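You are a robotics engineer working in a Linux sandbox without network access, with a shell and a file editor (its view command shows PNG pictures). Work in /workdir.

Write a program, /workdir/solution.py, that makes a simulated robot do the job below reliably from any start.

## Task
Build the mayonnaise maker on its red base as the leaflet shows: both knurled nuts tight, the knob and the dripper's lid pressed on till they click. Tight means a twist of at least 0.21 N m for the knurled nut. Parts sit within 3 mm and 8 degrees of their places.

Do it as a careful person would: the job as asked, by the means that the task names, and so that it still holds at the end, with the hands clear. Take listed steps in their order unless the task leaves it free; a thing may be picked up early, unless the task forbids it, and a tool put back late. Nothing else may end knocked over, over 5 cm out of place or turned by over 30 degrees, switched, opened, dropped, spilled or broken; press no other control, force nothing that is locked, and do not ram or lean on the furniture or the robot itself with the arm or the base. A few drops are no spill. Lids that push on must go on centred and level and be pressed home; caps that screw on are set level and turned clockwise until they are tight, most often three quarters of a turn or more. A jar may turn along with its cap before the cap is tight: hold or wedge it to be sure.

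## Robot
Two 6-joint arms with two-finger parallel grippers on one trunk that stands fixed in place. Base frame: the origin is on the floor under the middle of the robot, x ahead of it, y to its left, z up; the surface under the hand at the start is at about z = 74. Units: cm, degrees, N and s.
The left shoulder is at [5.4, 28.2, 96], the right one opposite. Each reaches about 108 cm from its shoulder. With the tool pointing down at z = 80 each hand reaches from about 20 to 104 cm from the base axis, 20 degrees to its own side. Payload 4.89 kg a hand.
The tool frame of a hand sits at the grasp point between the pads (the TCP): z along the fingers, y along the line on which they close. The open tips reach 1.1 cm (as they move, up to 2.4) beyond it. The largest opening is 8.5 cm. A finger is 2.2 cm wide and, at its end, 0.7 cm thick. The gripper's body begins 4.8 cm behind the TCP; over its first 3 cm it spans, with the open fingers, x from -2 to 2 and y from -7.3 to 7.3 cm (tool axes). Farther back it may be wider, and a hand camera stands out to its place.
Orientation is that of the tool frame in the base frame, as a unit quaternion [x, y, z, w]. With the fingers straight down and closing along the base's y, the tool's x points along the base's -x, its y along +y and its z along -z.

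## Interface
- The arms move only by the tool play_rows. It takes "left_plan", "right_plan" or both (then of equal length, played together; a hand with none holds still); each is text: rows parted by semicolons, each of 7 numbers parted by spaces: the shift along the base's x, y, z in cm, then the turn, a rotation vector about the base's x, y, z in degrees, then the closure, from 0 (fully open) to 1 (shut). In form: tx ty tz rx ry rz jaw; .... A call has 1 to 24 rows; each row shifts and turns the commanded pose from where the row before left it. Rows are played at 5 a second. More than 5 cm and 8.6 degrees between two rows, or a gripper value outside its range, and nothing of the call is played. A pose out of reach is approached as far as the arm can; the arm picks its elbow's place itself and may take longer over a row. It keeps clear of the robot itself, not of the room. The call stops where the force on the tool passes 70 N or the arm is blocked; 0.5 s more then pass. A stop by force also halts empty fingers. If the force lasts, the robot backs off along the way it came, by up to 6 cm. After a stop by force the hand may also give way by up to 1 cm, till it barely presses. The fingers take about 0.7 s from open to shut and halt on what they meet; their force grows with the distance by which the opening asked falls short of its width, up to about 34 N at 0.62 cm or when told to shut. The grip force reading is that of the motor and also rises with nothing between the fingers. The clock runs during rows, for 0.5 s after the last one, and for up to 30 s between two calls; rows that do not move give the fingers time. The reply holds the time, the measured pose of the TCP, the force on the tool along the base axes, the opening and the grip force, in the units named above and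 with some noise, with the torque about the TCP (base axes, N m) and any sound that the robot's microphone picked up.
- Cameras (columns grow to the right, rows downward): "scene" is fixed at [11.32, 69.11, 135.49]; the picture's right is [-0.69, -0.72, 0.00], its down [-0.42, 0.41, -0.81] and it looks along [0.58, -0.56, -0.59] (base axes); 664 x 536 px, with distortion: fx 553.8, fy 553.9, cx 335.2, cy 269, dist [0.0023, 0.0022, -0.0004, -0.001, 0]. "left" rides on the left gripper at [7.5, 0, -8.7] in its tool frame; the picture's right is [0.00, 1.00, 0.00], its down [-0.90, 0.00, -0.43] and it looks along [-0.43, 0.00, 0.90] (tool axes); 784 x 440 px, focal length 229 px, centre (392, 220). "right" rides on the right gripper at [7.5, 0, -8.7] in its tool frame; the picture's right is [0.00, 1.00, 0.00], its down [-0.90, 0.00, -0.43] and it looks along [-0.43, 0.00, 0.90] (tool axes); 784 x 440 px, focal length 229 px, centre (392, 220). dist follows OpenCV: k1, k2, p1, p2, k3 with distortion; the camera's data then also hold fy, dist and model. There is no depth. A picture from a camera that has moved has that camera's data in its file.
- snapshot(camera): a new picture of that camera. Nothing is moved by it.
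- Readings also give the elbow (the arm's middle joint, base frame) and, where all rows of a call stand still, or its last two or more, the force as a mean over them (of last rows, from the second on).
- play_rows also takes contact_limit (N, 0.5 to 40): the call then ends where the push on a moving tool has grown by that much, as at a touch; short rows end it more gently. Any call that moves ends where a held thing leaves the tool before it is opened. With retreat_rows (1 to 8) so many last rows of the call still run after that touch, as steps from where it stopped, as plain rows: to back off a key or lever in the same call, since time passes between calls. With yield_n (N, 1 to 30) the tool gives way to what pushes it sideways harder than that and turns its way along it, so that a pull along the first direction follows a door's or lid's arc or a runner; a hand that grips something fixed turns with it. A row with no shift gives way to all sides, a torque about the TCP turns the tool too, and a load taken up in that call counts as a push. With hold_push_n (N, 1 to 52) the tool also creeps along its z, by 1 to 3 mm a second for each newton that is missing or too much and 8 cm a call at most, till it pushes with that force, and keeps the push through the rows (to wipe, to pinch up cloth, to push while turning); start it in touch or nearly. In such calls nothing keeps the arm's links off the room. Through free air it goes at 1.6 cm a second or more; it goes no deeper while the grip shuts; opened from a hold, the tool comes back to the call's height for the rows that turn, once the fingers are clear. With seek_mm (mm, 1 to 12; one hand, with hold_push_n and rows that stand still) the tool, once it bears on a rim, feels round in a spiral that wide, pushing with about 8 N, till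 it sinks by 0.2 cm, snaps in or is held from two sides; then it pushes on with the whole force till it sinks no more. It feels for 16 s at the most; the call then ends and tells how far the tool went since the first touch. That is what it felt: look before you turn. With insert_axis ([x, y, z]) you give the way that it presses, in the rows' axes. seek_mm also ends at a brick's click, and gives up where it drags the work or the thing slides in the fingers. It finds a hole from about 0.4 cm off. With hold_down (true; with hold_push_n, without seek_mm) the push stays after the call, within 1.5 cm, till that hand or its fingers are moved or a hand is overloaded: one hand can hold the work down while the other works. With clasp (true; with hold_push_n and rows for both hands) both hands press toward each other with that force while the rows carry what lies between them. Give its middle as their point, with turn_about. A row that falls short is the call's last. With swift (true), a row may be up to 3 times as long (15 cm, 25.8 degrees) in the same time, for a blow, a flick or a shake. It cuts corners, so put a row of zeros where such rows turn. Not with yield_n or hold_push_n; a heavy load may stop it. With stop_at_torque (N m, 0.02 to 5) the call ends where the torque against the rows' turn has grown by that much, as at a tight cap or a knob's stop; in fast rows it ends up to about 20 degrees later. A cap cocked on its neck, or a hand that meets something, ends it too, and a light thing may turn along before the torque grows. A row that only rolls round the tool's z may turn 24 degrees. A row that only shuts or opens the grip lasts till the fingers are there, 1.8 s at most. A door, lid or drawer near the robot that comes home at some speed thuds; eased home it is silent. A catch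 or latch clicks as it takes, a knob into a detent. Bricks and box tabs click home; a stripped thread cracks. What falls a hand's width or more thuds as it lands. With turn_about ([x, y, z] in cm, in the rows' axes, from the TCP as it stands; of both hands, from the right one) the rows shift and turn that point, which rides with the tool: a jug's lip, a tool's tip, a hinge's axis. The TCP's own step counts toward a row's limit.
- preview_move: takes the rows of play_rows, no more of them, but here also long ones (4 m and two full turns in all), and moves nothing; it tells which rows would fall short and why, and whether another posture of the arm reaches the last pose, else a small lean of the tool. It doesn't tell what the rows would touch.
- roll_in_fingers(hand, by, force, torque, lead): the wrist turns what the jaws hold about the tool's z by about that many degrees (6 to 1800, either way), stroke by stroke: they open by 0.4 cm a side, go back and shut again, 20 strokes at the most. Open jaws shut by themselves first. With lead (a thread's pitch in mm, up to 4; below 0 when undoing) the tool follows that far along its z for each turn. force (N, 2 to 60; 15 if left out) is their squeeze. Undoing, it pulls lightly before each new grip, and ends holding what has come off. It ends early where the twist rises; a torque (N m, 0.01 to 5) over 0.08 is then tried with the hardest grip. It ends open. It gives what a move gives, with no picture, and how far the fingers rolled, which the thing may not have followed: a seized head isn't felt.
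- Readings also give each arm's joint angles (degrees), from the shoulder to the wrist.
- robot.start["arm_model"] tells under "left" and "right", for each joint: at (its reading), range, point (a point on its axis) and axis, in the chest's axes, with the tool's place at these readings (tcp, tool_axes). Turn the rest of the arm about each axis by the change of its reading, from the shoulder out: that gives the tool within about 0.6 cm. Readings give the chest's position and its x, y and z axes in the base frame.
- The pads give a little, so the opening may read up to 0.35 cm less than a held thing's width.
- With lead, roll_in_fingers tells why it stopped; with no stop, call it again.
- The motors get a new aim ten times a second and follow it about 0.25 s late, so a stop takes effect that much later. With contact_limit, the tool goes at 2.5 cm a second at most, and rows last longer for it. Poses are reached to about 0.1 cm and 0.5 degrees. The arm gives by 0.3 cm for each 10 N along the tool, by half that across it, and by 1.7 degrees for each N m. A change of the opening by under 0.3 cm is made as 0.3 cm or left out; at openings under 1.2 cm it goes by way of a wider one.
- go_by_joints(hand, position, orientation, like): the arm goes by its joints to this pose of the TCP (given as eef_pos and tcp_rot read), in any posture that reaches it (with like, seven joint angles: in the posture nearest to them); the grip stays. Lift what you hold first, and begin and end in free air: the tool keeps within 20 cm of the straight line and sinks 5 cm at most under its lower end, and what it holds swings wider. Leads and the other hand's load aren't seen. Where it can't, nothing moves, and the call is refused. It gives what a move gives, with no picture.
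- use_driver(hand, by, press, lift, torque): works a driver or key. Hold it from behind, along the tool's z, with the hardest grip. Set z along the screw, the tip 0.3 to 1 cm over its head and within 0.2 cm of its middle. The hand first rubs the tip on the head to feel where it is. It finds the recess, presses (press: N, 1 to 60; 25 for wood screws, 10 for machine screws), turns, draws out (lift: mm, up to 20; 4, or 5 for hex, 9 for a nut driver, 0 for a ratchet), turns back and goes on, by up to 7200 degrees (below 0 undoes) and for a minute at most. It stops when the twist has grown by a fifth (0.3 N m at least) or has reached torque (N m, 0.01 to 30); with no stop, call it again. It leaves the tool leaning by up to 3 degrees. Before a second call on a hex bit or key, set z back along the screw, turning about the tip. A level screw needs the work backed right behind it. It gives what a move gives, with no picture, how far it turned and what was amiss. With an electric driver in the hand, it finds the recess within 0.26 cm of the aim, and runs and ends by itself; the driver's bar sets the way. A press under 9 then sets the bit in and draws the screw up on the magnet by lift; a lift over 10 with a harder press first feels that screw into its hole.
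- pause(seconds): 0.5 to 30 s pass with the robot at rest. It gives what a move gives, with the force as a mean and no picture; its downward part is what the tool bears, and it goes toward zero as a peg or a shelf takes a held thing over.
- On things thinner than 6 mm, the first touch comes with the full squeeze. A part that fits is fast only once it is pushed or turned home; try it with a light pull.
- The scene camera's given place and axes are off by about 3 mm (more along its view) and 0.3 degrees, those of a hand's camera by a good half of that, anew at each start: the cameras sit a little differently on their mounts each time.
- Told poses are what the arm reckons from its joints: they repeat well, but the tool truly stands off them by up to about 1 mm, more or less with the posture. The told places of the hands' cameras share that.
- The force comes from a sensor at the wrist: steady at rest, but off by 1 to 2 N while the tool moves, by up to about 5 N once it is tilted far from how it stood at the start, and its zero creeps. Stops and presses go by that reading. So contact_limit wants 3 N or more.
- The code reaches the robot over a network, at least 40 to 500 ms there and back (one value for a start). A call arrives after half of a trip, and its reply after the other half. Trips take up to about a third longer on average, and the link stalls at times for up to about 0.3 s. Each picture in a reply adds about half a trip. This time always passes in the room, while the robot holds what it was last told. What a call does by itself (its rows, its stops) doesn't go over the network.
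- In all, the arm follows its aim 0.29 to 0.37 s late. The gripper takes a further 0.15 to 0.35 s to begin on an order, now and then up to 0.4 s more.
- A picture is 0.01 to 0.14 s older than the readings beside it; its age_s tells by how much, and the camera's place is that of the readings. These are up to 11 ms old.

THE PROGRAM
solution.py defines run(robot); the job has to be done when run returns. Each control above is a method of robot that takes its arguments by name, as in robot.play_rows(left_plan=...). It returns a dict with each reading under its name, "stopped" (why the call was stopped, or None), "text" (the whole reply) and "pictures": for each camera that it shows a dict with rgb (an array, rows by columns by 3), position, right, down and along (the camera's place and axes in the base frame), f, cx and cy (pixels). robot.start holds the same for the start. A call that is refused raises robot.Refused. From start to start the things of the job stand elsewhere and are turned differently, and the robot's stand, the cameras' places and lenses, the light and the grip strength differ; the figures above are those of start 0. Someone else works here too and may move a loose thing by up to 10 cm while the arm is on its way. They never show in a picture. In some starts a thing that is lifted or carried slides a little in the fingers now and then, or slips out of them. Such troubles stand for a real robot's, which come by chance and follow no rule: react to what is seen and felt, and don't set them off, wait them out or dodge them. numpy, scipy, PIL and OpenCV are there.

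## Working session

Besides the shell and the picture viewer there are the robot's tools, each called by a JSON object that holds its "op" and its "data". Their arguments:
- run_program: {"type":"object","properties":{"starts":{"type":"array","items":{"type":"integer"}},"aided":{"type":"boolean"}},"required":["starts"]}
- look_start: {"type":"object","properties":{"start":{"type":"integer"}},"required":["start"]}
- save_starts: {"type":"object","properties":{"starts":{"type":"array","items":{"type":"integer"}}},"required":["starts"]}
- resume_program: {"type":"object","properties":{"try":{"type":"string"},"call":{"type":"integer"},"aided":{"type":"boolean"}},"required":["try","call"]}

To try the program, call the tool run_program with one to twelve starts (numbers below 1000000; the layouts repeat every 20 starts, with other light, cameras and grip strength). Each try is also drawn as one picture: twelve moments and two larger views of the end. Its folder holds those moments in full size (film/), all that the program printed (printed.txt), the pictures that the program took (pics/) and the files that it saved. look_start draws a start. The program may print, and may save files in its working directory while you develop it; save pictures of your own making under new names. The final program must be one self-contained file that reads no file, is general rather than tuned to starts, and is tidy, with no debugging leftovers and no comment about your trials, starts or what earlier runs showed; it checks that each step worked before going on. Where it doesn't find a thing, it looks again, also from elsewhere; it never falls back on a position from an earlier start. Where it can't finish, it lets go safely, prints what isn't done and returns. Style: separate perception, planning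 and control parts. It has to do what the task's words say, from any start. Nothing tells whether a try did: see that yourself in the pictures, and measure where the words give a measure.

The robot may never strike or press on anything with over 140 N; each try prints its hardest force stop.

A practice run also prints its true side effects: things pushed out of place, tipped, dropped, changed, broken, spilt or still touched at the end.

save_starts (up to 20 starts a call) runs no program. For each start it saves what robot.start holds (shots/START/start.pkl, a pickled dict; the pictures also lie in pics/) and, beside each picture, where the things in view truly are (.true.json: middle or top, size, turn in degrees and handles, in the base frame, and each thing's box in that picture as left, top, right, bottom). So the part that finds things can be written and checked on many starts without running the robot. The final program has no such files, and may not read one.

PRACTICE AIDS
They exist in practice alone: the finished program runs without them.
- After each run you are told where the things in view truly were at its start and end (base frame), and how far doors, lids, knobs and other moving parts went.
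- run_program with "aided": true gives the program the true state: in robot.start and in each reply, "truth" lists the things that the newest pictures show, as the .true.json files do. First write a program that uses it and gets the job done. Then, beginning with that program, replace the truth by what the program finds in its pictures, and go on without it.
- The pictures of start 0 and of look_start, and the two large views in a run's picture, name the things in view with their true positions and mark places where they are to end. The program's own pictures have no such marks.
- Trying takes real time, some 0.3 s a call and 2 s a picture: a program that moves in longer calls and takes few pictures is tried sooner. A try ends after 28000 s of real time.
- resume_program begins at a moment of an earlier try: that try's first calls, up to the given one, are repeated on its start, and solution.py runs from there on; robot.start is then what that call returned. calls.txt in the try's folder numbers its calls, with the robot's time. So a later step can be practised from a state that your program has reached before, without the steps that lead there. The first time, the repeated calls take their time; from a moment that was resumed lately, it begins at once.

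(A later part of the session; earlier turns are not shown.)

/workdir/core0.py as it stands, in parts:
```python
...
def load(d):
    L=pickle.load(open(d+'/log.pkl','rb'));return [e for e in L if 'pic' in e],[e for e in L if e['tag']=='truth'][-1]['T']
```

View /workdir/v/a.png

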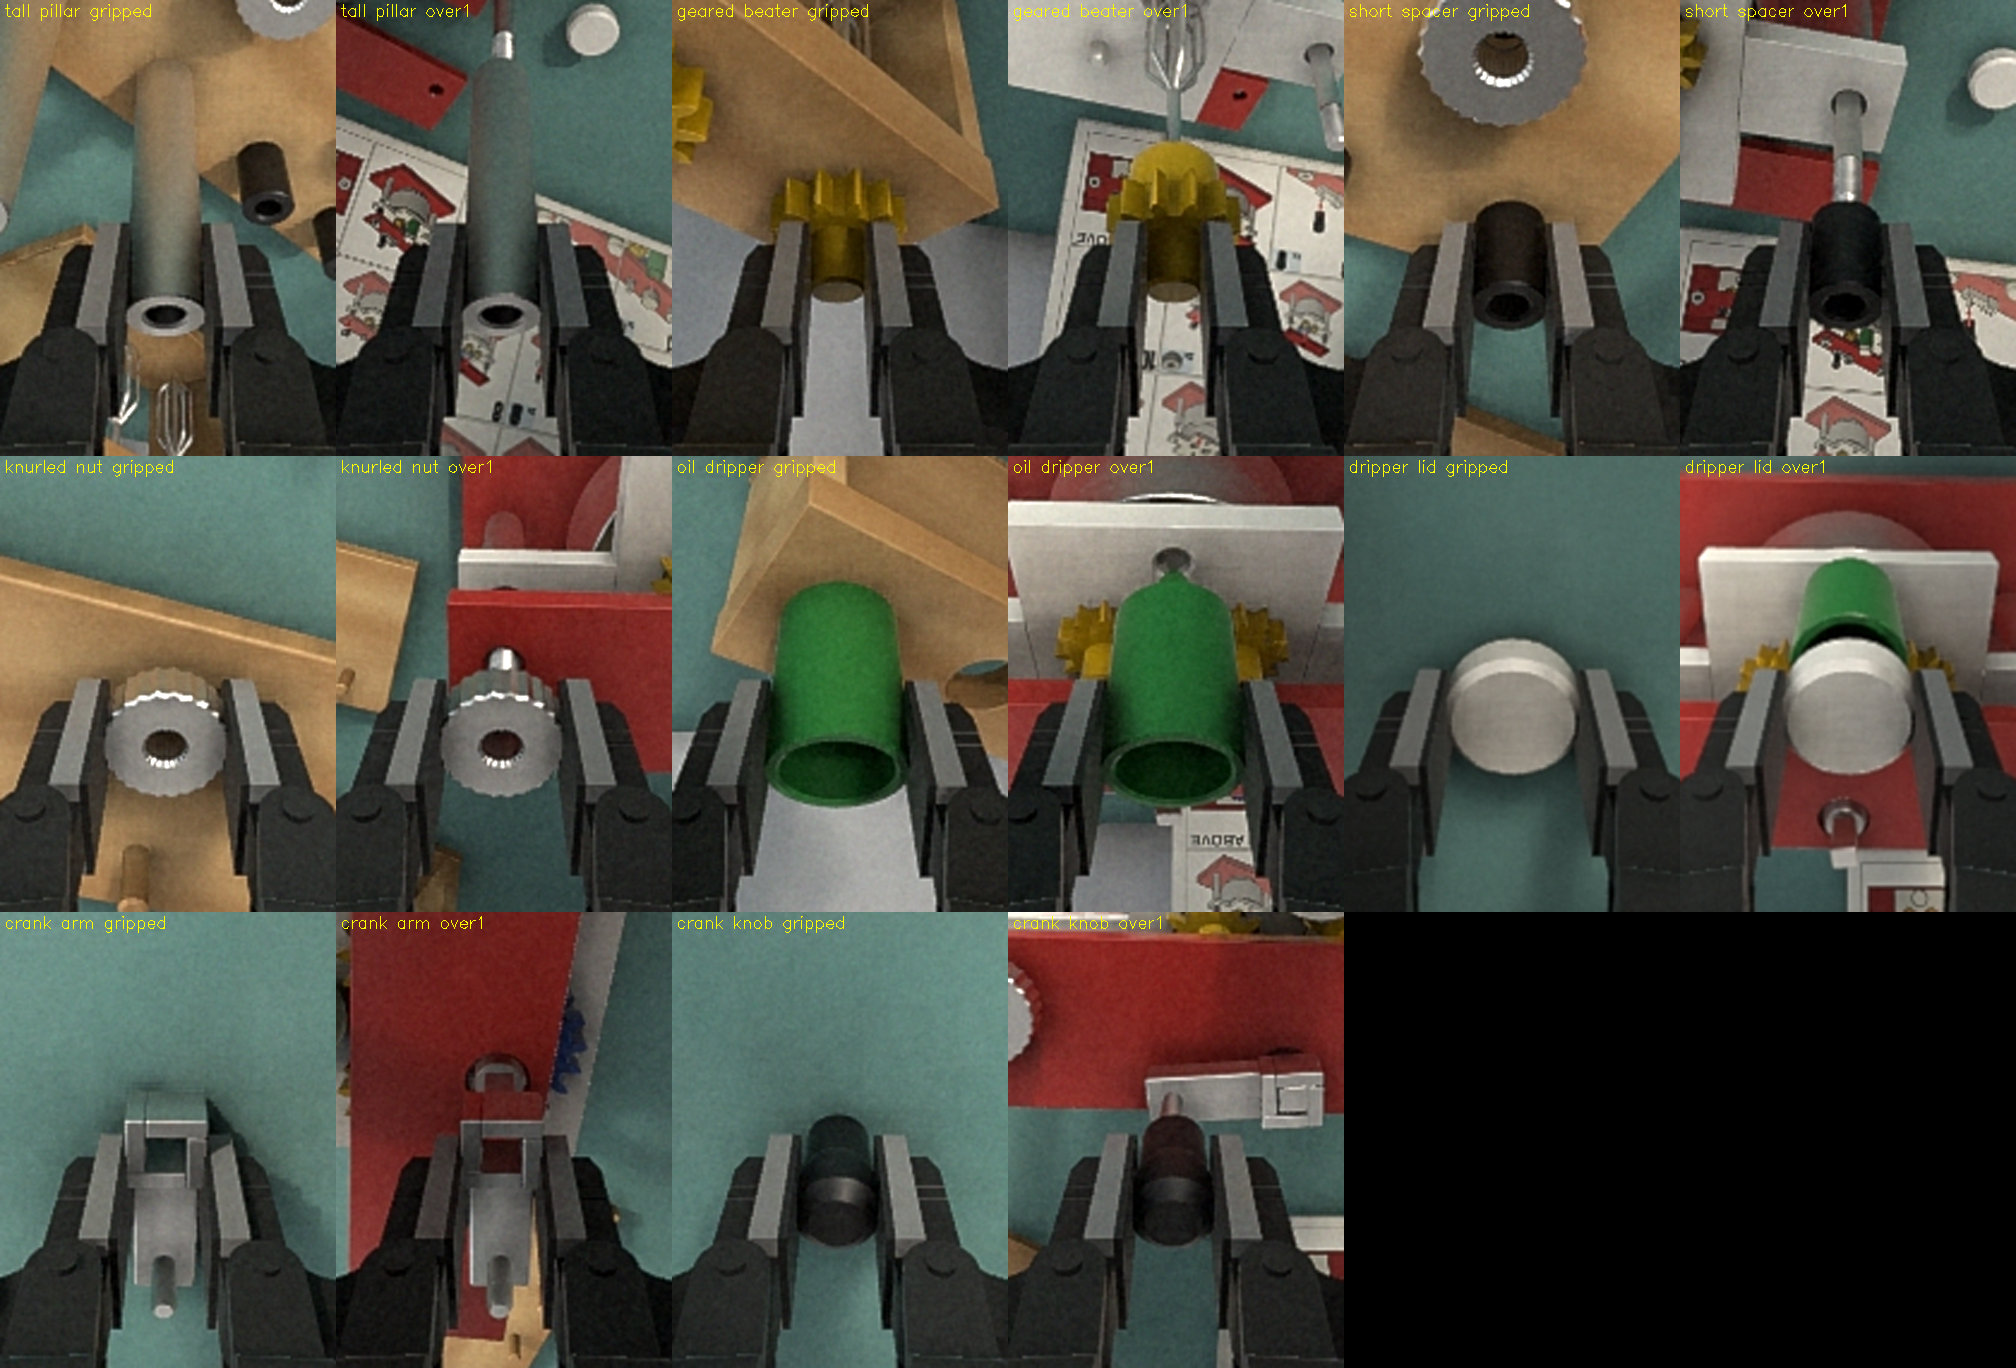

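```bash
cd /workdir; df -h . | tail -1; ls runs/010_start0/pics | head -4; mkdir -p src; cat > src/1_model.py <<'EOF'
"""Builds the mayonnaise maker on its red base, step by step as the leaflet shows.

Lengths are in cm, angles in degrees, forces in N. A pose is a 4 x 4 matrix.
The frame of a part has its origin in its foot, on the axis by which it is mounted.
"""
from dataclasses import dataclass, field

import cv2
import numpy as np
from scipy.optimize import least_squares
from scipy.spatial.transform import Rotation

inv = np.linalg.inv
norm = np.linalg.norm


class Setback(Exception):
    """A step went wrong in a way that another attempt may mend."""


# ======================================================================================
# Geometry
# ======================================================================================

def frame(position=(0, 0, 0), turn=(0, 0, 0)):
    """Pose from a position and a rotation vector."""
    pose = np.eye(4)
    pose[:3, :3] = cv2.Rodrigues(np.radians(np.array(turn, float)))[0]
    pose[:3, 3] = position
    return pose


def upright(x=0.0, y=0.0, z=0.0, yaw=0.0):
    return frame((x, y, z), (0, 0, yaw))


def transform(pose, points):
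    return np.asarray(points) @ pose[:3, :3].T + pose[:3, 3]


def shifted(pose, shift):
    return frame(shift) @ pose


def raised(pose, rise):
    return shifted(pose, (0, 0, rise))


def at_height(pose, z):
    return raised(pose, z - pose[2, 3])


def turn_of(pose):
    return Rotation.from_matrix(pose[:3, :3]).as_rotvec(degrees=True)


def heading(pose):
    """Yaw of a part or of a tool, read from its y axis."""
    return np.degrees(np.arctan2(-pose[0, 1], pose[1, 1]))


def wrap(angle, period=360.0):
    return (angle + period / 2) % period - period / 2


def tool_pose(position=(0, 0, 0), yaw=0.0, pitch=0.0, roll=0.0):
    """Fingers down, the camera behind them; a pitch swings the tips away from the camera."""
    return (upright(*position, yaw) @ frame(turn=(0, -pitch, 0)) @ frame(turn=(roll, 0, 0))
            @ frame(turn=(0, 180, 0)))


def disc(radius, z0, z1, x=0.0, y=0.0):
    """A solid is an upright prism: middle, half sizes, corner radius, bottom and top."""
    return [x, y, radius, radius, radius, z0, z1]


def slab(x0, x1, y0, y1, z0, z1):
    return [(x0 + x1) / 2, (y0 + y1) / 2, (x1 - x0) / 2, (y1 - y0) / 2, 0.0, z0, z1]


def gaps(solids, points):
    """Signed distances of points from the sides, the tops and the bottoms of solids."""
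    solids = np.asarray(solids)
    out = np.abs(points[..., None, :2] - solids[:, :2]) - solids[:, 2:4] + solids[:, 4:5]
    side = norm(np.maximum(out, 0), axis=-1) + np.minimum(out.max(-1), 0) - solids[:, 4]
    return side, points[..., None, 2] - solids[:, 6], solids[:, 5] - points[..., None, 2]


# ======================================================================================
# The robot's hands and the kit
# ======================================================================================

TABLE = 74.0
FULL_OPENING = 8.5
CAMERA_ON_TOOL = (frame((7.5, 0, -8.7)) @ frame(turn=(0, -25.5, 0)) @ frame(turn=(0, 0, 90)))


def tip_depth(opening):
    """How far the finger tips reach beyond the TCP."""
    return np.interp(opening, [0.0, 1.7, 2.5, 3.4, 5.1, 6.8, 8.5],
                     [2.38, 2.40, 2.37, 2.28, 2.04, 1.65, 1.05])


@dataclass
class Grip:
    """How a kind of part is taken: across which width, how high above its foot and where."""
    width: float
    height: float
    spots: tuple = ()           # (x, y, yaw of the tool); a round part has none
    offset: float = 0.0         # of a round part: from its axis along the closing line
    pitches: tuple = (0, 10, 20, 28, 35)
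    room: float = 2.0           # how much wider the fingers are opened


@dataclass
class Kind:
    name: str
    solids: list
    grip: Grip = None
    period: float = 0.0         # the turn after which it looks the same; 0 if round

    @property
    def height(self):
        return max(solid[6] for solid in self.solids)


ROD_X = 8.5
BASE = Kind("base", [slab(-10.5, 10.5, -6.5, 6.5, 0, 2.2), disc(0.4, 2.2, 16.6, -ROD_X),
                     disc(0.4, 2.2, 16.6, ROD_X)], period=180)
BOWL = Kind("bowl", [disc(5.5, 0, 8.2)], Grip(0.4, 6.0, offset=5.4, pitches=(0,)))
PILLAR = Kind("pillar", [disc(0.9, 0, 8.5)], Grip(1.75, 6.8))
DECK = Kind("deck", [slab(-5, 5, -5.8, 5.4, 0, 1.2), slab(-10, 10, -1.8, 1.8, 0, 1.2),
                     disc(0.4, 1.2, 2.1, 0, 2.2)],
            Grip(3.6, 0.2, ((-6.4, 0, 180), (6.4, 0, 0)), pitches=(0, 10)), 360)
BEATER = Kind("beater", [disc(1.15, 0, 8.9), disc(1.7, 8.9, 9.9), disc(0.7, 9.9, 11.25)],
              Grip(1.4, 10.0), 30)
GEAR = Kind("gear", [disc(2.7, 0, 1.0), disc(0.68, 1.0, 3.7),
                     slab(-0.38, 0.38, -0.38, 0.38, 3.7, 5.1)], Grip(1.4, 1.6), 90)
SPACER = Kind("spacer", [disc(0.9, 0, 2.5)], Grip(1.75, 0.6))
BRIDGE = Kind("bridge", [slab(-10, 10, -1.8, 3.6, 0, 1.0)],
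              Grip(5.4, 0.2, tuple((x, 0.9, yaw) for x in (0, -3, 3, -6, 6) for yaw in (0, 180)),
                   pitches=(0, 10), room=1.2), 360)
NUT = Kind("nut", [disc(1.4, 0, 1.6)], Grip(2.75, 0.3, pitches=(0,)))
DRIPPER = Kind("dripper", [disc(0.45, 0, 2.0), disc(1.6, 2.0, 6.6)], Grip(3.2, 4.4))
LID = Kind("lid", [disc(1.3, 0, 0.8), disc(1.6, 0.8, 1.9)], Grip(3.2, 0.8, pitches=(0, 10)))
CRANK = Kind("crank", [slab(-0.85, 0.85, -0.85, 0.85, 0, 1.2), slab(0.85, 4.15, -0.7, 0.7, 0, 1.0),
                       disc(0.25, 1.0, 2.4, 3.4)],
             Grip(1.7, 0.25, ((0, 0, 0), (0, 0, 180)), pitches=(0, 10)), 360)
KNOB = Kind("knob", [disc(0.8, 0, 1.6), disc(0.95, 1.6, 3.2)], Grip(1.85, 1.2))


@dataclass
class Step:
    """One part going onto its host: its seat, and the height at which it first meets its guide."""
    kind: Kind
    host: Kind
    seat: tuple
    entry: float


LEAFLET = [
    Step(BOWL, BASE, (0, 0, 1.6), 2.2),
    Step(PILLAR, BASE, (-ROD_X, 0, 2.2), 16.6),
    Step(PILLAR, BASE, (ROD_X, 0, 2.2), 16.6),
    Step(DECK, BASE, (0, 0, 10.7), 16.6),
    Step(BEATER, DECK, (-2.2, -1.2, -7.7), 1.2),
    Step(BEATER, DECK, (2.2, -1.2, -7.7), 1.2),
    Step(GEAR, DECK, (0, 2.2, 1.2), 2.2),
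    Step(SPACER, BASE, (-ROD_X, 0, 11.9), 16.6),
    Step(SPACER, BASE, (ROD_X, 0, 11.9), 16.6),
    Step(BRIDGE, BASE, (0, 0, 14.4), 17.0),
    Step(NUT, BASE, (-ROD_X, 0, 15.4), 16.6),
    Step(NUT, BASE, (ROD_X, 0, 15.4), 16.6),
    Step(DRIPPER, DECK, (0, -4.4, -0.8), 1.2),
    Step(LID, DRIPPER, (0, 0, 5.8), 6.6),
    Step(CRANK, GEAR, (0, 0, 3.7), 5.1),
    Step(KNOB, CRANK, (3.4, 0, 1.0), 2.4),
]


@dataclass(eq=False)
class Item:
    """One real part, and what is known of where it is."""
    kind: Kind
    pose: np.ndarray
    mounted: bool = False

    @property
    def top(self):
        return self.pose[2, 3] + self.kind.height


@dataclass
class World:
    items: list = field(default_factory=list)
    fixtures: list = field(default_factory=list)

    def loose(self, kind):
        return [item for item in self.items if item.kind is kind and not item.mounted]

    def mounted(self, kind):
        return next(item for item in self.items if item.kind is kind and item.mounted)

    def others(self, item):
        return [other for other in self.items + self.fixtures if other is not item]

    def skyline(self, without=None):
        return max(other.top for other in self.others(without))

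    def seat(self, step):
        return self.mounted(step.host).pose @ frame(step.seat)


EOF
cat > src/3_plan.py <<'EOF'
# ======================================================================================
# Planning
# ======================================================================================

SHOULDERS = {"left": np.array([6.0, 42.0, 96.0]), "right": np.array([6.0, -42.0, 96.0])}
LONGEST_STRETCH = 80.3
LEAST_CLEARANCE = 0.2
CARRY_MARGIN = 1.5


def wrist_of(side, tool):
    """The arm's bearing, its two wrist joints, and how far it has to stretch for a tool pose."""
    near = tool[:3, 3] - 24.2 * tool[:3, 2] - SHOULDERS[side]
    offset = 13.4 if side == "right" else -13.4
    bearing = np.arctan2(near[1], near[0]) - np.arcsin(offset / max(norm(near[:2]), 14.0))
    across = np.array([-np.sin(bearing), np.cos(bearing), 0.0])
    link = np.cross(across, tool[:3, 2])
    far = near + 10.0 * link / norm(link) - offset * across
    return np.degrees(bearing), np.array([near, far]) + SHOULDERS[side], norm(far)


def reachable(side, tool):
    bearing, _, stretch = wrist_of(side, tool)
    return 25.0 < stretch < LONGEST_STRETCH and abs(wrap(heading(tool) - bearing)) < 150.0


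def hand_hull(opening):
    """Points on the outside of the gripper and its camera, in the tool frame."""
    half, points = opening / 2, []
    for rise in np.arange(0.0, 13.1, 0.75):
        outer = np.interp(rise, [2.0, 3.7, 4.5, 8.0, 10.5, 12.0],
                          [half + 0.75, half + 1.4, half + 3.1, max(half + 3.1, 6.3), 6.3, 4.3])
        inner = half if rise < 7.0 else 0.0
        thick = np.interp(rise, [3.7, 4.5, 9.5, 10.5], [1.1, 2.0, 2.0, 3.8])
        points += [(x, sign * y, tip_depth(opening) - rise) for sign in (-1, 1)
                   for x in np.linspace(-thick, thick, 5)
                   for y in np.linspace(inner, outer, int(outer - inner) + 2)]
    points += [(x, y, -7.0) for x in np.linspace(5, 10, 6) for y in np.linspace(-2.3, 2.3, 5)]
    return np.array(points)


def clearance(side, tool, hull, obstacles):
    """Least distance of the hand from the obstacles, each taken as solid down to the table."""
    points = np.vstack([transform(tool, hull), wrist_of(side, tool)[1]])
    girth = np.r_[np.zeros(len(hull)), 7.0, 7.0]
    least = 3.0
    for obstacle in obstacles:
        beside, above, _ = gaps(obstacle.kind.solids, transform(inv(obstacle.pose), points))
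        least = min(least, (np.maximum(beside, above).min(-1) - girth).min())
    return least


@dataclass
class Plan:
    side: str
    grasp: np.ndarray           # the tool in the frame of the part
    spin: float                 # the part's turn about its seat


class Planner:
    """Chooses the hand, the grasp and the places to look from."""

    def __init__(self, world):
        self.world = world

    def travel_height(self):
        return self.world.skyline() + 2.0 + tip_depth(0.0)

    def carry_height(self, item):
        """Height of the foot of a part that is carried."""
        return self.world.skyline(without=item) + CARRY_MARGIN

    @staticmethod
    def grasps(kind):
        grip = kind.grip
        spots = grip.spots or [(*transform(upright(yaw=yaw), (0, -grip.offset, 0))[:2], yaw)
                               for yaw in range(-180, 180, 15)]
        for pitch in grip.pitches:
            for x, y, yaw in spots:
                height = grip.height + 1.1 * np.sin(np.radians(pitch))
                tips = tool_pose((x, y, height), yaw, pitch)
                off_middle = abs(x) if kind is BRIDGE else 0.0
                yield tips @ frame((0, 0, -tip_depth(grip.width))), (pitch / 15) ** 2 + off_middle

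    def _cost(self, side, item, part, grasp, hull):
        """How awkward it is to hold the part at this pose, and to lift it straight up from there."""
        tool = part @ grasp
        lifted = raised(tool, self.carry_height(item) - part[2, 3])
        if not (reachable(side, tool) and reachable(side, lifted)):
            return np.inf
        room = clearance(side, tool, hull, self.world.others(item))
        if room < LEAST_CLEARANCE:
            return np.inf
        bearing, _, stretch = wrist_of(side, lifted)
        return ((wrap(heading(tool) - bearing) / 120) ** 2 + 6 * max(0.0, 1.2 - room) ** 2
                + max(0.0, stretch - 74.0) / 8)

    def plan(self, item, goal, spins, sides=SHOULDERS):
        """The least awkward way to take an item to a goal, or None."""
        grip = item.kind.grip
        hull = hand_hull(grip.width + grip.room)
        picks = [(cost + self._cost(side, item, item.pose, grasp, hull), side, grasp)
                 for side in sides for grasp, cost in self.grasps(item.kind)]
        best, best_cost, known = None, np.inf, {}
        for cost, side, grasp in sorted(picks, key=lambda pick: pick[0]):
            if cost >= best_cost:
                break
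            for spin in spins:
                part = goal @ upright(yaw=spin)
                key = (side, (np.round(part @ grasp, 2) + 0.0).tobytes())
                if key not in known:
                    known[key] = self._cost(side, item, part, grasp, hull)
                if cost + known[key] < best_cost:
                    best, best_cost = Plan(side, grasp, spin), cost + known[key]
        return best

    def overlook(self, side, tool, point, height=None):
        """A tool pose, turned like the given one, with the camera as nearly above a point as it goes."""
        tool = at_height(tool, height or self.travel_height())
        shift = np.r_[point[:2] - (tool @ CAMERA_ON_TOOL)[:2, 3], 0.0]
        shift += tool[:3, 0] * [1, 1, 0] * 2.0
        for share in (1.0, 0.75, 0.5, 0.25):
            if reachable(side, shifted(tool, share * shift)):
                return shifted(tool, share * shift)
        return tool


EOF
cat > src/4_control.py <<'EOF'
# ======================================================================================
# Control
# ======================================================================================

class Link:
    """The line to the robot: keeps the newest readings and all that was heard."""

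    def __init__(self, robot):
        self.robot = robot
        self.readings = dict(robot.start)
        self.heard = []

    def call(self, name, **arguments):
        try:
            reply = getattr(self.robot, name)(**arguments)
        except self.robot.Refused as refusal:
            raise Setback(f"{name} was refused: {refusal}") from refusal
        self.readings.update(reply)
        self.heard += [line for line in reply["text"].splitlines() if line.startswith("heard")]
        return reply


class Arm:
    def __init__(self, link, side):
        self.link = link
        self.side = side
        self.closure = 0.0

    def _reading(self, name):
        return np.array(self.link.readings[f"{self.side}_{name}"], float)

    @property
    def pose(self):
        turn = Rotation.from_quat(self._reading("tcp_rot")).as_rotvec(degrees=True)
        return frame(self._reading("eef_pos"), turn)

    @property
    def opening(self):
        return float(self._reading("width"))

    @property
    def twist(self):
        return float(self._reading("wrist_torque")[2])

    def _play(self, steps, **options):
        """Plays rows of shifts and turns; gives the reason if they were stopped."""
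        for first in range(0, len(steps), 24):
            rows = ";".join(" ".join(f"{value:.4f}" for value in (*step, self.closure))
                            for step in steps[first:first + 24])
            stopped = self.link.call("play_rows", **{f"{self.side}_plan": rows}, **options)["stopped"]
            if stopped:
                return stopped
        return None

    def _path(self, goal, pace):
        """Rows along a straight line that turn the wrist the way which keeps it within its range."""
        start, joints = self.pose, self._reading("joint angles")
        bearing = wrist_of(self.side, goal)[0]
        yaw_from = joints[0] - joints[6] + wrap(heading(start) - joints[0] + joints[6])
        yaw_to = bearing + wrap(heading(goal) - bearing)
        lean = turn_of(upright(yaw=-yaw_to) @ goal @ inv(upright(yaw=-yaw_from) @ start))
        shift = goal[:3, 3] - start[:3, 3]
        count = int(max(norm(shift) / pace, (abs(yaw_to - yaw_from) + norm(lean)) / 7.5)) + 1
        turns = [upright(yaw=yaw_from + share * (yaw_to - yaw_from)) @ frame(turn=share * lean)
                 @ upright(yaw=-yaw_from) for share in np.linspace(0, 1, count + 1)]
        return [np.r_[shift / count, turn_of(after @ before.T)]
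                for before, after in zip(turns, turns[1:])]

    def move(self, goal, exact=False):
        """Goes through free air to a pose, and makes sure that it got there."""
        within = (0.05, 0.35) if exact else (0.4, 1.5)
        for attempt in range(4):
            error = inv(self.pose) @ goal
            if norm(error[:3, 3]) < within[0] and norm(turn_of(error)) < within[1]:
                return
            if attempt < 3:
                stopped = self._play(self._path(goal, 3.5) + [np.zeros(6)] * (1 + exact))
                if stopped:
                    raise Setback(stopped)
        if norm(error[:3, 3]) > 0.5:
            raise Setback(f"the {self.side} hand did not get to where it was sent")

    def feel(self, goal, force=5.0, pace=0.3):
        """Goes gently toward a pose; tells whether it touched something on the way."""
        stopped = self._play(self._path(goal, pace), contact_limit=force)
        if stopped and "force" not in stopped:
            raise Setback(stopped)
        return bool(stopped)

    def travel(self, goal, height, exact=False):
        """Goes up to a safe height, across, and down to a pose."""
        if self.pose[2, 3] < height - 0.3:
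            self.move(at_height(self.pose, height))
        if goal[2, 3] < height - 0.3:
            self.move(at_height(goal, height))
        self.move(goal, exact)

    def open(self, opening):
        closure = float(np.clip(1 - opening / FULL_OPENING, 0, 1))
        if closure != self.closure:
            self.closure = closure
            self._play([np.zeros(6)] * 2)

    def shut(self):
        self.open(0.0)

    def press(self, force):
        self._play([np.zeros(6)] * 10, hold_push_n=force)

    def screw(self, torque, lead):
        """Turns a nut down for a while; tells whether it came to a stop."""
        reply = self.link.call("roll_in_fingers", hand=self.side, by=1800, force=15,
                               torque=torque, lead=lead)
        self.closure = 1 - self.opening / FULL_OPENING
        return bool(reply["stopped"])

    def roll(self, angle):
        """Turns about the fingers, clockwise as seen from above, and comes to rest."""
        self._play([np.r_[0, 0, 0, 0, 0, -angle], np.zeros(6), np.zeros(6)])

    def picture(self):
        return self.link.call("snapshot", camera=self.side)["pictures"][self.side]


EOF
cat > dev_truthjob.py <<'EOF'
import pickle
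NAMES={'mixer base':BASE,'mixing bowl':BOWL,'gear deck':DECK,'geared beater':BEATER,'drive gear':GEAR,'top bridge':BRIDGE,'crank arm':CRANK,'oil dripper':DRIPPER,'tall pillar':PILLAR,'short spacer':SPACER,'crank knob':KNOB,'dripper lid':LID,'knurled nut':NUT}
MID={'deck':(0,-.2),'bridge':(0,.9),'crank':(1.65,0)}
np.set_printoptions(suppress=True,precision=2,linewidth=200)
def tpose(t):
    k=NAMES[t['name']];m=MID.get(k.name,(0,0))
    return upright(*t['centre'][:2],t['centre'][2]-k.height/2 if k is not BASE else 74,t['yaw'])@frame((-m[0],-m[1],0))
def run(robot):
    link=Link(robot);arms={s:Arm(link,s) for s in SHOULDERS};world=World();pl=Planner(world);LOG=[];cur={}
    def look(A,tag):
        pic=A.picture();T=link.readings['truth']
        LOG.append(dict(tag=tag,side=A.side,pic={k:v for k,v in pic.items() if k!='rgb'},png=cv2.imencode('.png',pic['rgb'],[cv2.IMWRITE_PNG_COMPRESSION,1])[1],pose=A.pose,opening=A.opening,truth=T,t=link.readings['t'],**cur))
        return [(NAMES[t['name']],tpose(t),t) for t in T if t['name'] in NAMES]
    def near(T,item,p=None):
        p=item.pose if p is None else p
        c=[(norm(q[:3,3]-p[:3,3]),q,t) for k,q,t in T if k is item.kind]
        return min(c,key=lambda c:c[0]) if c else (99,None,None)
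    def add(T):
        for k,q,t in T:
            if not any(i.kind is k and norm(i.pose[:3,3]-q[:3,3])<1 for i in world.items): world.items.append(Item(k,q,k is BASE))
    def park(A): A.travel(tool_pose((42,45 if A.side=='left' else -45,102)),98)
    def cam(c,yaw=0,pitch=0,roll=0):
        t=tool_pose((0,0,0),yaw,pitch,roll);return shifted(t,np.array(c)-(t@CAMERA_ON_TOOL)[:3,3])
    L,R=arms['left'],arms['right']
    try:
        park(R)
        for A,s in((L,1),(R,-1)):
            for c in ([(50,32,110),(66,32,110),(58,12,110)] if s>0 else [(48,-12,110),(62,-12,110),(74,-14,108)]):
                A.move(cam(c,0,15 if c[0]>70 else 0));add(look(A,'survey'))
            b=world.mounted(BASE).pose[:3,3]*[1,1,0]
            for d,y,p,r in(((-3,0,106),0,0,0),((0,3,106),-80,0,0),((0,-3,106),80,0,0),((-10,0,105),0,25,0),((-3,-10,106),0,0,20),((-3,10,106),0,0,-20),((-6,0,118),0,10,0)):
                g=cam(b+d,y,p,r)
                if not reachable(A.side,g): print('cal unreachable',A.side,d);continue
                A.move(g);add(look(A,'cal'))
            park(A)
        for i in world.items:
            if i.kind in(BEATER,DRIPPER): world.fixtures.append(Item(Kind('rack',[disc(4,0,10)]),upright(*i.pose[:2,3],74)))
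            if i.kind in(PILLAR,SPACER): world.fixtures.append(Item(Kind('peg',[disc(.3,0,3.2)]),upright(*i.pose[:2,3],74)))
        print([i.kind.name for i in world.items]);A=R
        for n,step in enumerate(LEAFLET):
            kind=step.kind;cur.update(step=n,kind=kind.name);host=world.mounted(step.host);g=kind.grip
            if not world.loose(kind): print('NOT FOUND',kind.name);continue
            item=min(world.loose(kind),key=lambda i:norm(i.pose[:2,3]-world.seat(step)[:2,3]))
            spins=np.arange(0,360,kind.period or 15)
            for att in range(3):
                plan=pl.plan(item,world.seat(step),spins)
                if plan is None: print('NO PLAN',kind.name,item.pose[:3,3]);raise Setback('no plan')
                if arms[plan.side] is not A: park(A);A=arms[plan.side]
                tool=item.pose@plan.grasp;place=world.seat(step)@upright(yaw=plan.spin)@plan.grasp
                print('==',kind.name,A.side,'t',link.readings['t'],'pitch %.0f yaw %.0f -> %.0f'%(np.degrees(np.arccos(min(1,-tool[2,2]))),heading(tool),heading(place)),'at',inv(item.pose)[:2,:2]@(tool[:2,3]-item.pose[:2,3]) if kind is BRIDGE else '')
                H=pl.travel_height();A.travel(pl.overlook(A.side,tool,item.pose[:3,3]),H);A.open(g.width+g.room)
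                ok=True
                for tag,p in(('above',None),('hover',raised(tool,kind.height-g.height+1.5)),('around',tool)):
                    if tag=='hover': A.travel(p,H,True)
                    if tag=='around' and A.feel(p,6,.8): print('TOUCH on the way down',A.pose[:3,3]-p[:3,3])
                    T=look(A,tag);add([x for x in T if x[0] is NUT and kind is NUT]);d,q,t=near(T,item)
                    if d>.25:
                        print('MOVED at',tag,kind.name,item.pose[:3,3],t);ok=False
                        if q is not None: item.pose=q
                        break
                if ok: break
            A.shut();hold=inv(A.pose)@item.pose
            def inhand(tag):
                nonlocal hold
                T=look(A,tag);d,q,t=near(T,item,A.pose@hold)
                if q is None: print('  not listed',tag);return T
                h=inv(A.pose)@q;e=h[:3,3]-hold[:3,3]
                if norm(e)>.2 or t['tilt']>1: print('  SLIP',tag,kind.name,'tool',e,'world',q[:3,3]-(A.pose@hold)[:3,3],'tilt',t['tilt'],'yaw',heading(q)-heading(A.pose@hold),'w',A.opening,link.heard[-1:])
                if norm(e)>4: raise Setback('dropped')
                hold=h;return T
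            inhand('gripped');up=pl.carry_height(item)-item.pose[2,3]
            A.feel(raised(A.pose,min(up,2.5)),15,.6);A.move(at_height(A.pose,tool[2,3]+up));inhand('lifted')
            goal=lambda z:at_height(world.seat(step),z)@upright(yaw=plan.spin)@inv(hold)
            hi=goal(pl.carry_height(item));seat=world.seat(step)
            side=frame((0,{'deck':10,'bridge':7,'bowl':-4}.get(kind.name,0),0))
            v=pl.overlook(A.side,hi,seat[:3,3],hi[2,3])@side if kind not in(DECK,BRIDGE) else raised(hi@side,3)
            A.move(v if reachable(A.side,v) else hi);T=inhand('target');d,q,t=near(T,host)
            if q is not None: host.pose=upright(*q[:2,3],host.pose[2,3],heading(q) if host.kind.period else heading(host.pose))
            entry=host.pose[2,3]+step.entry
            A.move(goal(pl.carry_height(item)));A.move(goal(entry+.6),True);inhand('over');A.move(goal(entry+.6),True)
            want=seat[2,3]+(.7 if kind is NUT else .1 if kind in(LID,KNOB) else 0)
            for k in range(5):
                A.feel(goal(want-.3),5,.3);foot=(A.pose@hold)[2,3]
                if foot<want+.25 or kind is GEAR: break
                print('  STUCK',kind.name,'%.2f above'%(foot-want),A._reading('contact_force'));inhand('stuck');A.feel(goal(max(foot,entry)+.4 if foot>entry-1 else foot+.5),15,.5);inhand('backed')
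                A.move(shifted(goal((A.pose@hold)[2,3]),.12*np.array([np.cos(k*2.1),np.sin(k*2.1),0])),True);o=A.pose[:3,3]-goal((A.pose@hold)[2,3])[:3,3];hold=inv(A.pose)@shifted(A.pose@hold,-o)
            if kind is GEAR:
                for a in(4,4,4,-4,-4,-4,-4,-4,-4):
                    if foot<want+.25: break
                    plan.spin+=a;A.move(goal(foot+.1));A.feel(goal(want-.3),5,.2);foot=(A.pose@hold)[2,3];print('  wiggle',a,foot-want)
            print('  foot %.2f'%(foot-want));inhand('down');item.pose=at_height(A.pose@hold,seat[2,3]);item.mounted=True
            if kind is NUT:
                for k in range(5):
                    if A.screw(.25,1.25): break
                z0=A.twist;A.move(tool_pose(A.pose[:3,3],30));A.shut();tw=[]
                for k in range(12): A.roll(2);tw.append(round(A.twist-z0,2))
                print('  twist',k,tw,'foot',(A.pose@hold)[2,3])
            A.open(g.width+min(g.room,1.4));A.feel(raised(A.pose,3),8,1);A.travel(pl.overlook(A.side,A.pose,item.pose[:3,3]),pl.travel_height());d,q,t=near(look(A,'done'),item)
            if q is not None: print('  done',(inv(seat)@q)[:3,3],'yaw',round(wrap(heading(q)-heading(seat))),'tilt',t['tilt']);item.pose=upright(*q[:3,3],heading(q))
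            if kind in(LID,KNOB):
                A.shut();p=tool_pose((*item.pose[:2,3],item.top+2.38),heading(A.pose));A.travel(raised(p,1),pl.travel_height(),True);A.feel(raised(p,-.6),4,.2);n=len(link.heard)
                for f in(12,18,25,35,48):
                    A.press(f)
                    if link.heard[n:]: break
                print('  pressed',f,link.heard[n:]);A.travel(pl.overlook(A.side,A.pose,item.pose[:3,3]),pl.travel_height());A.open(6);look(A,'pressed')
            if kind is GEAR: host_spin=wrap(heading(item.pose)-heading(seat),90);item.pose=item.pose@upright(yaw=host_spin-wrap(heading(item.pose)-heading(seat)))
        park(A)
    except Setback as e:
        print('SETBACK',e,link.readings['text'][-300:],link.heard)
        try:
            link.call('pause',seconds=2);print(link.heard);look(A,'after setback');A.move(at_height(A.pose,max(98,A.pose[2,3])));print([t for k,q,t in look(A,'after setback') if k is kind])
        except Exception as e2: print(e2)
    finally:
        pickle.dump(LOG,open('log.pkl','wb'));print('heard',link.heard)
EOF
cat src/1_model.py src/3_plan.py src/4_control.py dev_truthjob.py > solution.py
cat > plancheck.py <<'EOF'
from solution import *
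import json,time
print(CAMERA_ON_TOOL)
for s in range(20):
    world=World();pl=Planner(world)
    for c in ['scene','left','right']:
        for t in json.load(open(f'shots/{s}/pics/000_{c}.true.json'))['things']:
            if t['name'] in NAMES:
                k=NAMES[t['name']];q=tpose(t)
                if not any(i.kind is k and norm(i.pose[:3,3]-q[:3,3])<1 for i in world.items): world.items.append(Item(k,q,k is BASE))
    for i in world.items:
        if i.kind in(BEATER,DRIPPER): world.fixtures.append(Item(Kind('rack',[disc(4,0,10)]),upright(*i.pose[:2,3],74)))
    out=[];t0=time.time()
    for step in LEAFLET:
        if not world.loose(step.kind): out.append('-');world.items.append(Item(step.kind,world.seat(step),True));continue
        item=min(world.loose(step.kind),key=lambda i:norm(i.pose[:2,3]-world.seat(step)[:2,3]))
        p=pl.plan(item,world.seat(step),np.arange(0,360,step.kind.period or 15))
        out.append(step.kind.name[:3]+(':NONE' if p is None else ':%s%.0f'%(p.side[0],np.degrees(np.arccos(min(1,-p.grasp[2,2]))))+('@%.0f'%p.grasp[0,3] if step.kind is BRIDGE else '')))
        item.pose=world.seat(step);item.mounted=True
    print(s,*out,'%.1fs'%(time.time()-t0))
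EOF
python plancheck.py
```

```text
/dev/vda        252G  2.0G   80G   3% /
314_right.json
314_right.png
316_right.json
316_right.png
[[ 0.   -0.9  -0.43  7.5 ]
 [ 1.    0.    0.    0.  ]
 [ 0.   -0.43  0.9  -8.7 ]
 [ 0.    0.    0.    1.  ]]
0 bow:l0 pil:r20 pil:r20 dec:l0 bea:r20 bea:r10 gea:r0 spa:l0 spa:r0 bri:l0@-0 nut:l0 - dri:r0 lid:l0 cra:l0 kno:r0 6.7s
1 bow:l0 pil:r20 pil:r20 dec:l0 bea:l20 bea:r20 gea:l0 spa:l0 spa:r0 bri:l0@-0 nut:l0 - dri:r10 lid:l0 cra:l0 kno:r0 6.3s
2 bow:l0 pil:r20 pil:r20 dec:l0 bea:r20 bea:r10 gea:l0 spa:r10 spa:r0 bri:l0@-0 nut:l0 - dri:r10 lid:l0 cra:r0 kno:r0 6.8s
3 bow:l0 pil:r20 pil:r20 dec:l0 bea:r10 bea:r10 gea:r0 spa:l0 spa:r0 bri:l0@-0 nut:l0 - dri:r0 lid:l0 cra:l0 kno:r0 7.3s
4 bow:l0 pil:r20 pil:r20 dec:l0 bea:r10 bea:r10 gea:l0 spa:l0 spa:r0 bri:l0@-0 nut:l0 - dri:r10 lid:l10 cra:r0 kno:r0 7.1s
5 bow:l0 pil:r20 pil:r20 dec:l0 bea:r0 bea:r0 gea:r0 spa:l0 spa:r0 bri:l0@-0 nut:l0 - dri:r0 lid:l0 cra:r0 kno:r0 7.2s
6 bow:l0 pil:r20 pil:r20 dec:l0 bea:r10 bea:r0 gea:r0 spa:l0 spa:r0 bri:l0@-0 nut:l0 - dri:r0 lid:l0 cra:l0 kno:l0 7.1s
7 bow:l0 pil:r20 pil:l20 dec:l0 bea:r10 bea:r0 gea:l0 spa:l0 spa:r0 bri:l0@-0 nut:l0 - dri:r0 lid:l0 cra:r0 kno:l0 7.4s
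8 bow:l0 pil:r20 pil:r20 dec:l0 bea:r20 bea:r10 gea:r0 spa:l0 spa:r0 bri:l0@-0 nut:l0 - dri:r0 lid:l0 cra:l0 kno:l0 6.7s
9 bow:l0 pil:r20 pil:r20 dec:l0 bea:r0 bea:r0 gea:l0 spa:l0 spa:r0 bri:l0@-0 nut:l0 - dri:r0 lid:l0 cra:l0 kno:r0 7.2s
10 bow:l0 pil:r20 pil:r20 dec:l0 bea:r20 bea:r20 gea:r0 spa:l0 spa:r0 bri:r10@3 nut:l0 - dri:r10 lid:l0 cra:l0 kno:r0 6.2s
11 bow:l0 pil:r20 pil:r20 dec:l0 bea:r10 bea:r0 gea:l0 spa:l0 spa:r0 bri:l0@-0 nut:l0 - dri:r0 lid:l0 cra:r0 kno:r0 6.8s
12 bow:l0 pil:r20 pil:r20 dec:l0 bea:r10 bea:r0 gea:l0 spa:l0 spa:r0 bri:l0@-0 nut:l0 - dri:r0 lid:l0 cra:l0 kno:r0 7.1s
13 bow:l0 pil:r20 pil:l20 dec:l0 bea:r0 bea:r0 gea:l0 spa:l0 spa:l0 bri:l0@-0 nut:l0 - dri:r0 lid:l0 cra:r0 kno:l0 7.3s
14 bow:l0 pil:r20 pil:r20 dec:l0 bea:r0 bea:r0 gea:l0 spa:l0 spa:r0 bri:l0@-0 nut:l0 - dri:r0 lid:l0 cra:l0 kno:l0 6.9s
15 bow:l0 pil:r20 pil:l20 dec:l0 bea:l20 bea:r20 gea:l0 spa:r0 spa:r0 bri:l0@-0 nut:l0 - dri:r10 lid:l0 cra:r0 kno:l0 6.6s
16 bow:l0 pil:r20 pil:r20 dec:l0 bea:l20 bea:r20 gea:l0 spa:l0 spa:r0 bri:l0@-0 nut:l0 - dri:r10 lid:l10 cra:l0 kno:r0 6.7s
17 bow:l0 pil:r20 pil:r20 dec:l0 bea:r10 bea:r0 gea:r0 spa:l0 spa:r0 bri:l0@-0 nut:l0 - dri:r0 lid:l0 cra:l0 kno:l0 6.8s
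18 bow:l0 pil:r20 pil:l20 dec:l0 bea:r10 bea:r0 gea:r0 spa:r0 spa:r0 bri:l0@-0 nut:r0 - dri:r0 lid:l0 cra:r0 kno:l0 7.1s
19 bow:l0 pil:r20 pil:r20 dec:r10 bea:r10 bea:r10 gea:l0 spa:r10 spa:r0 bri:l0@-0 nut:l0 - dri:r0 lid:l0 cra:l0 kno:r0 7.3s
```

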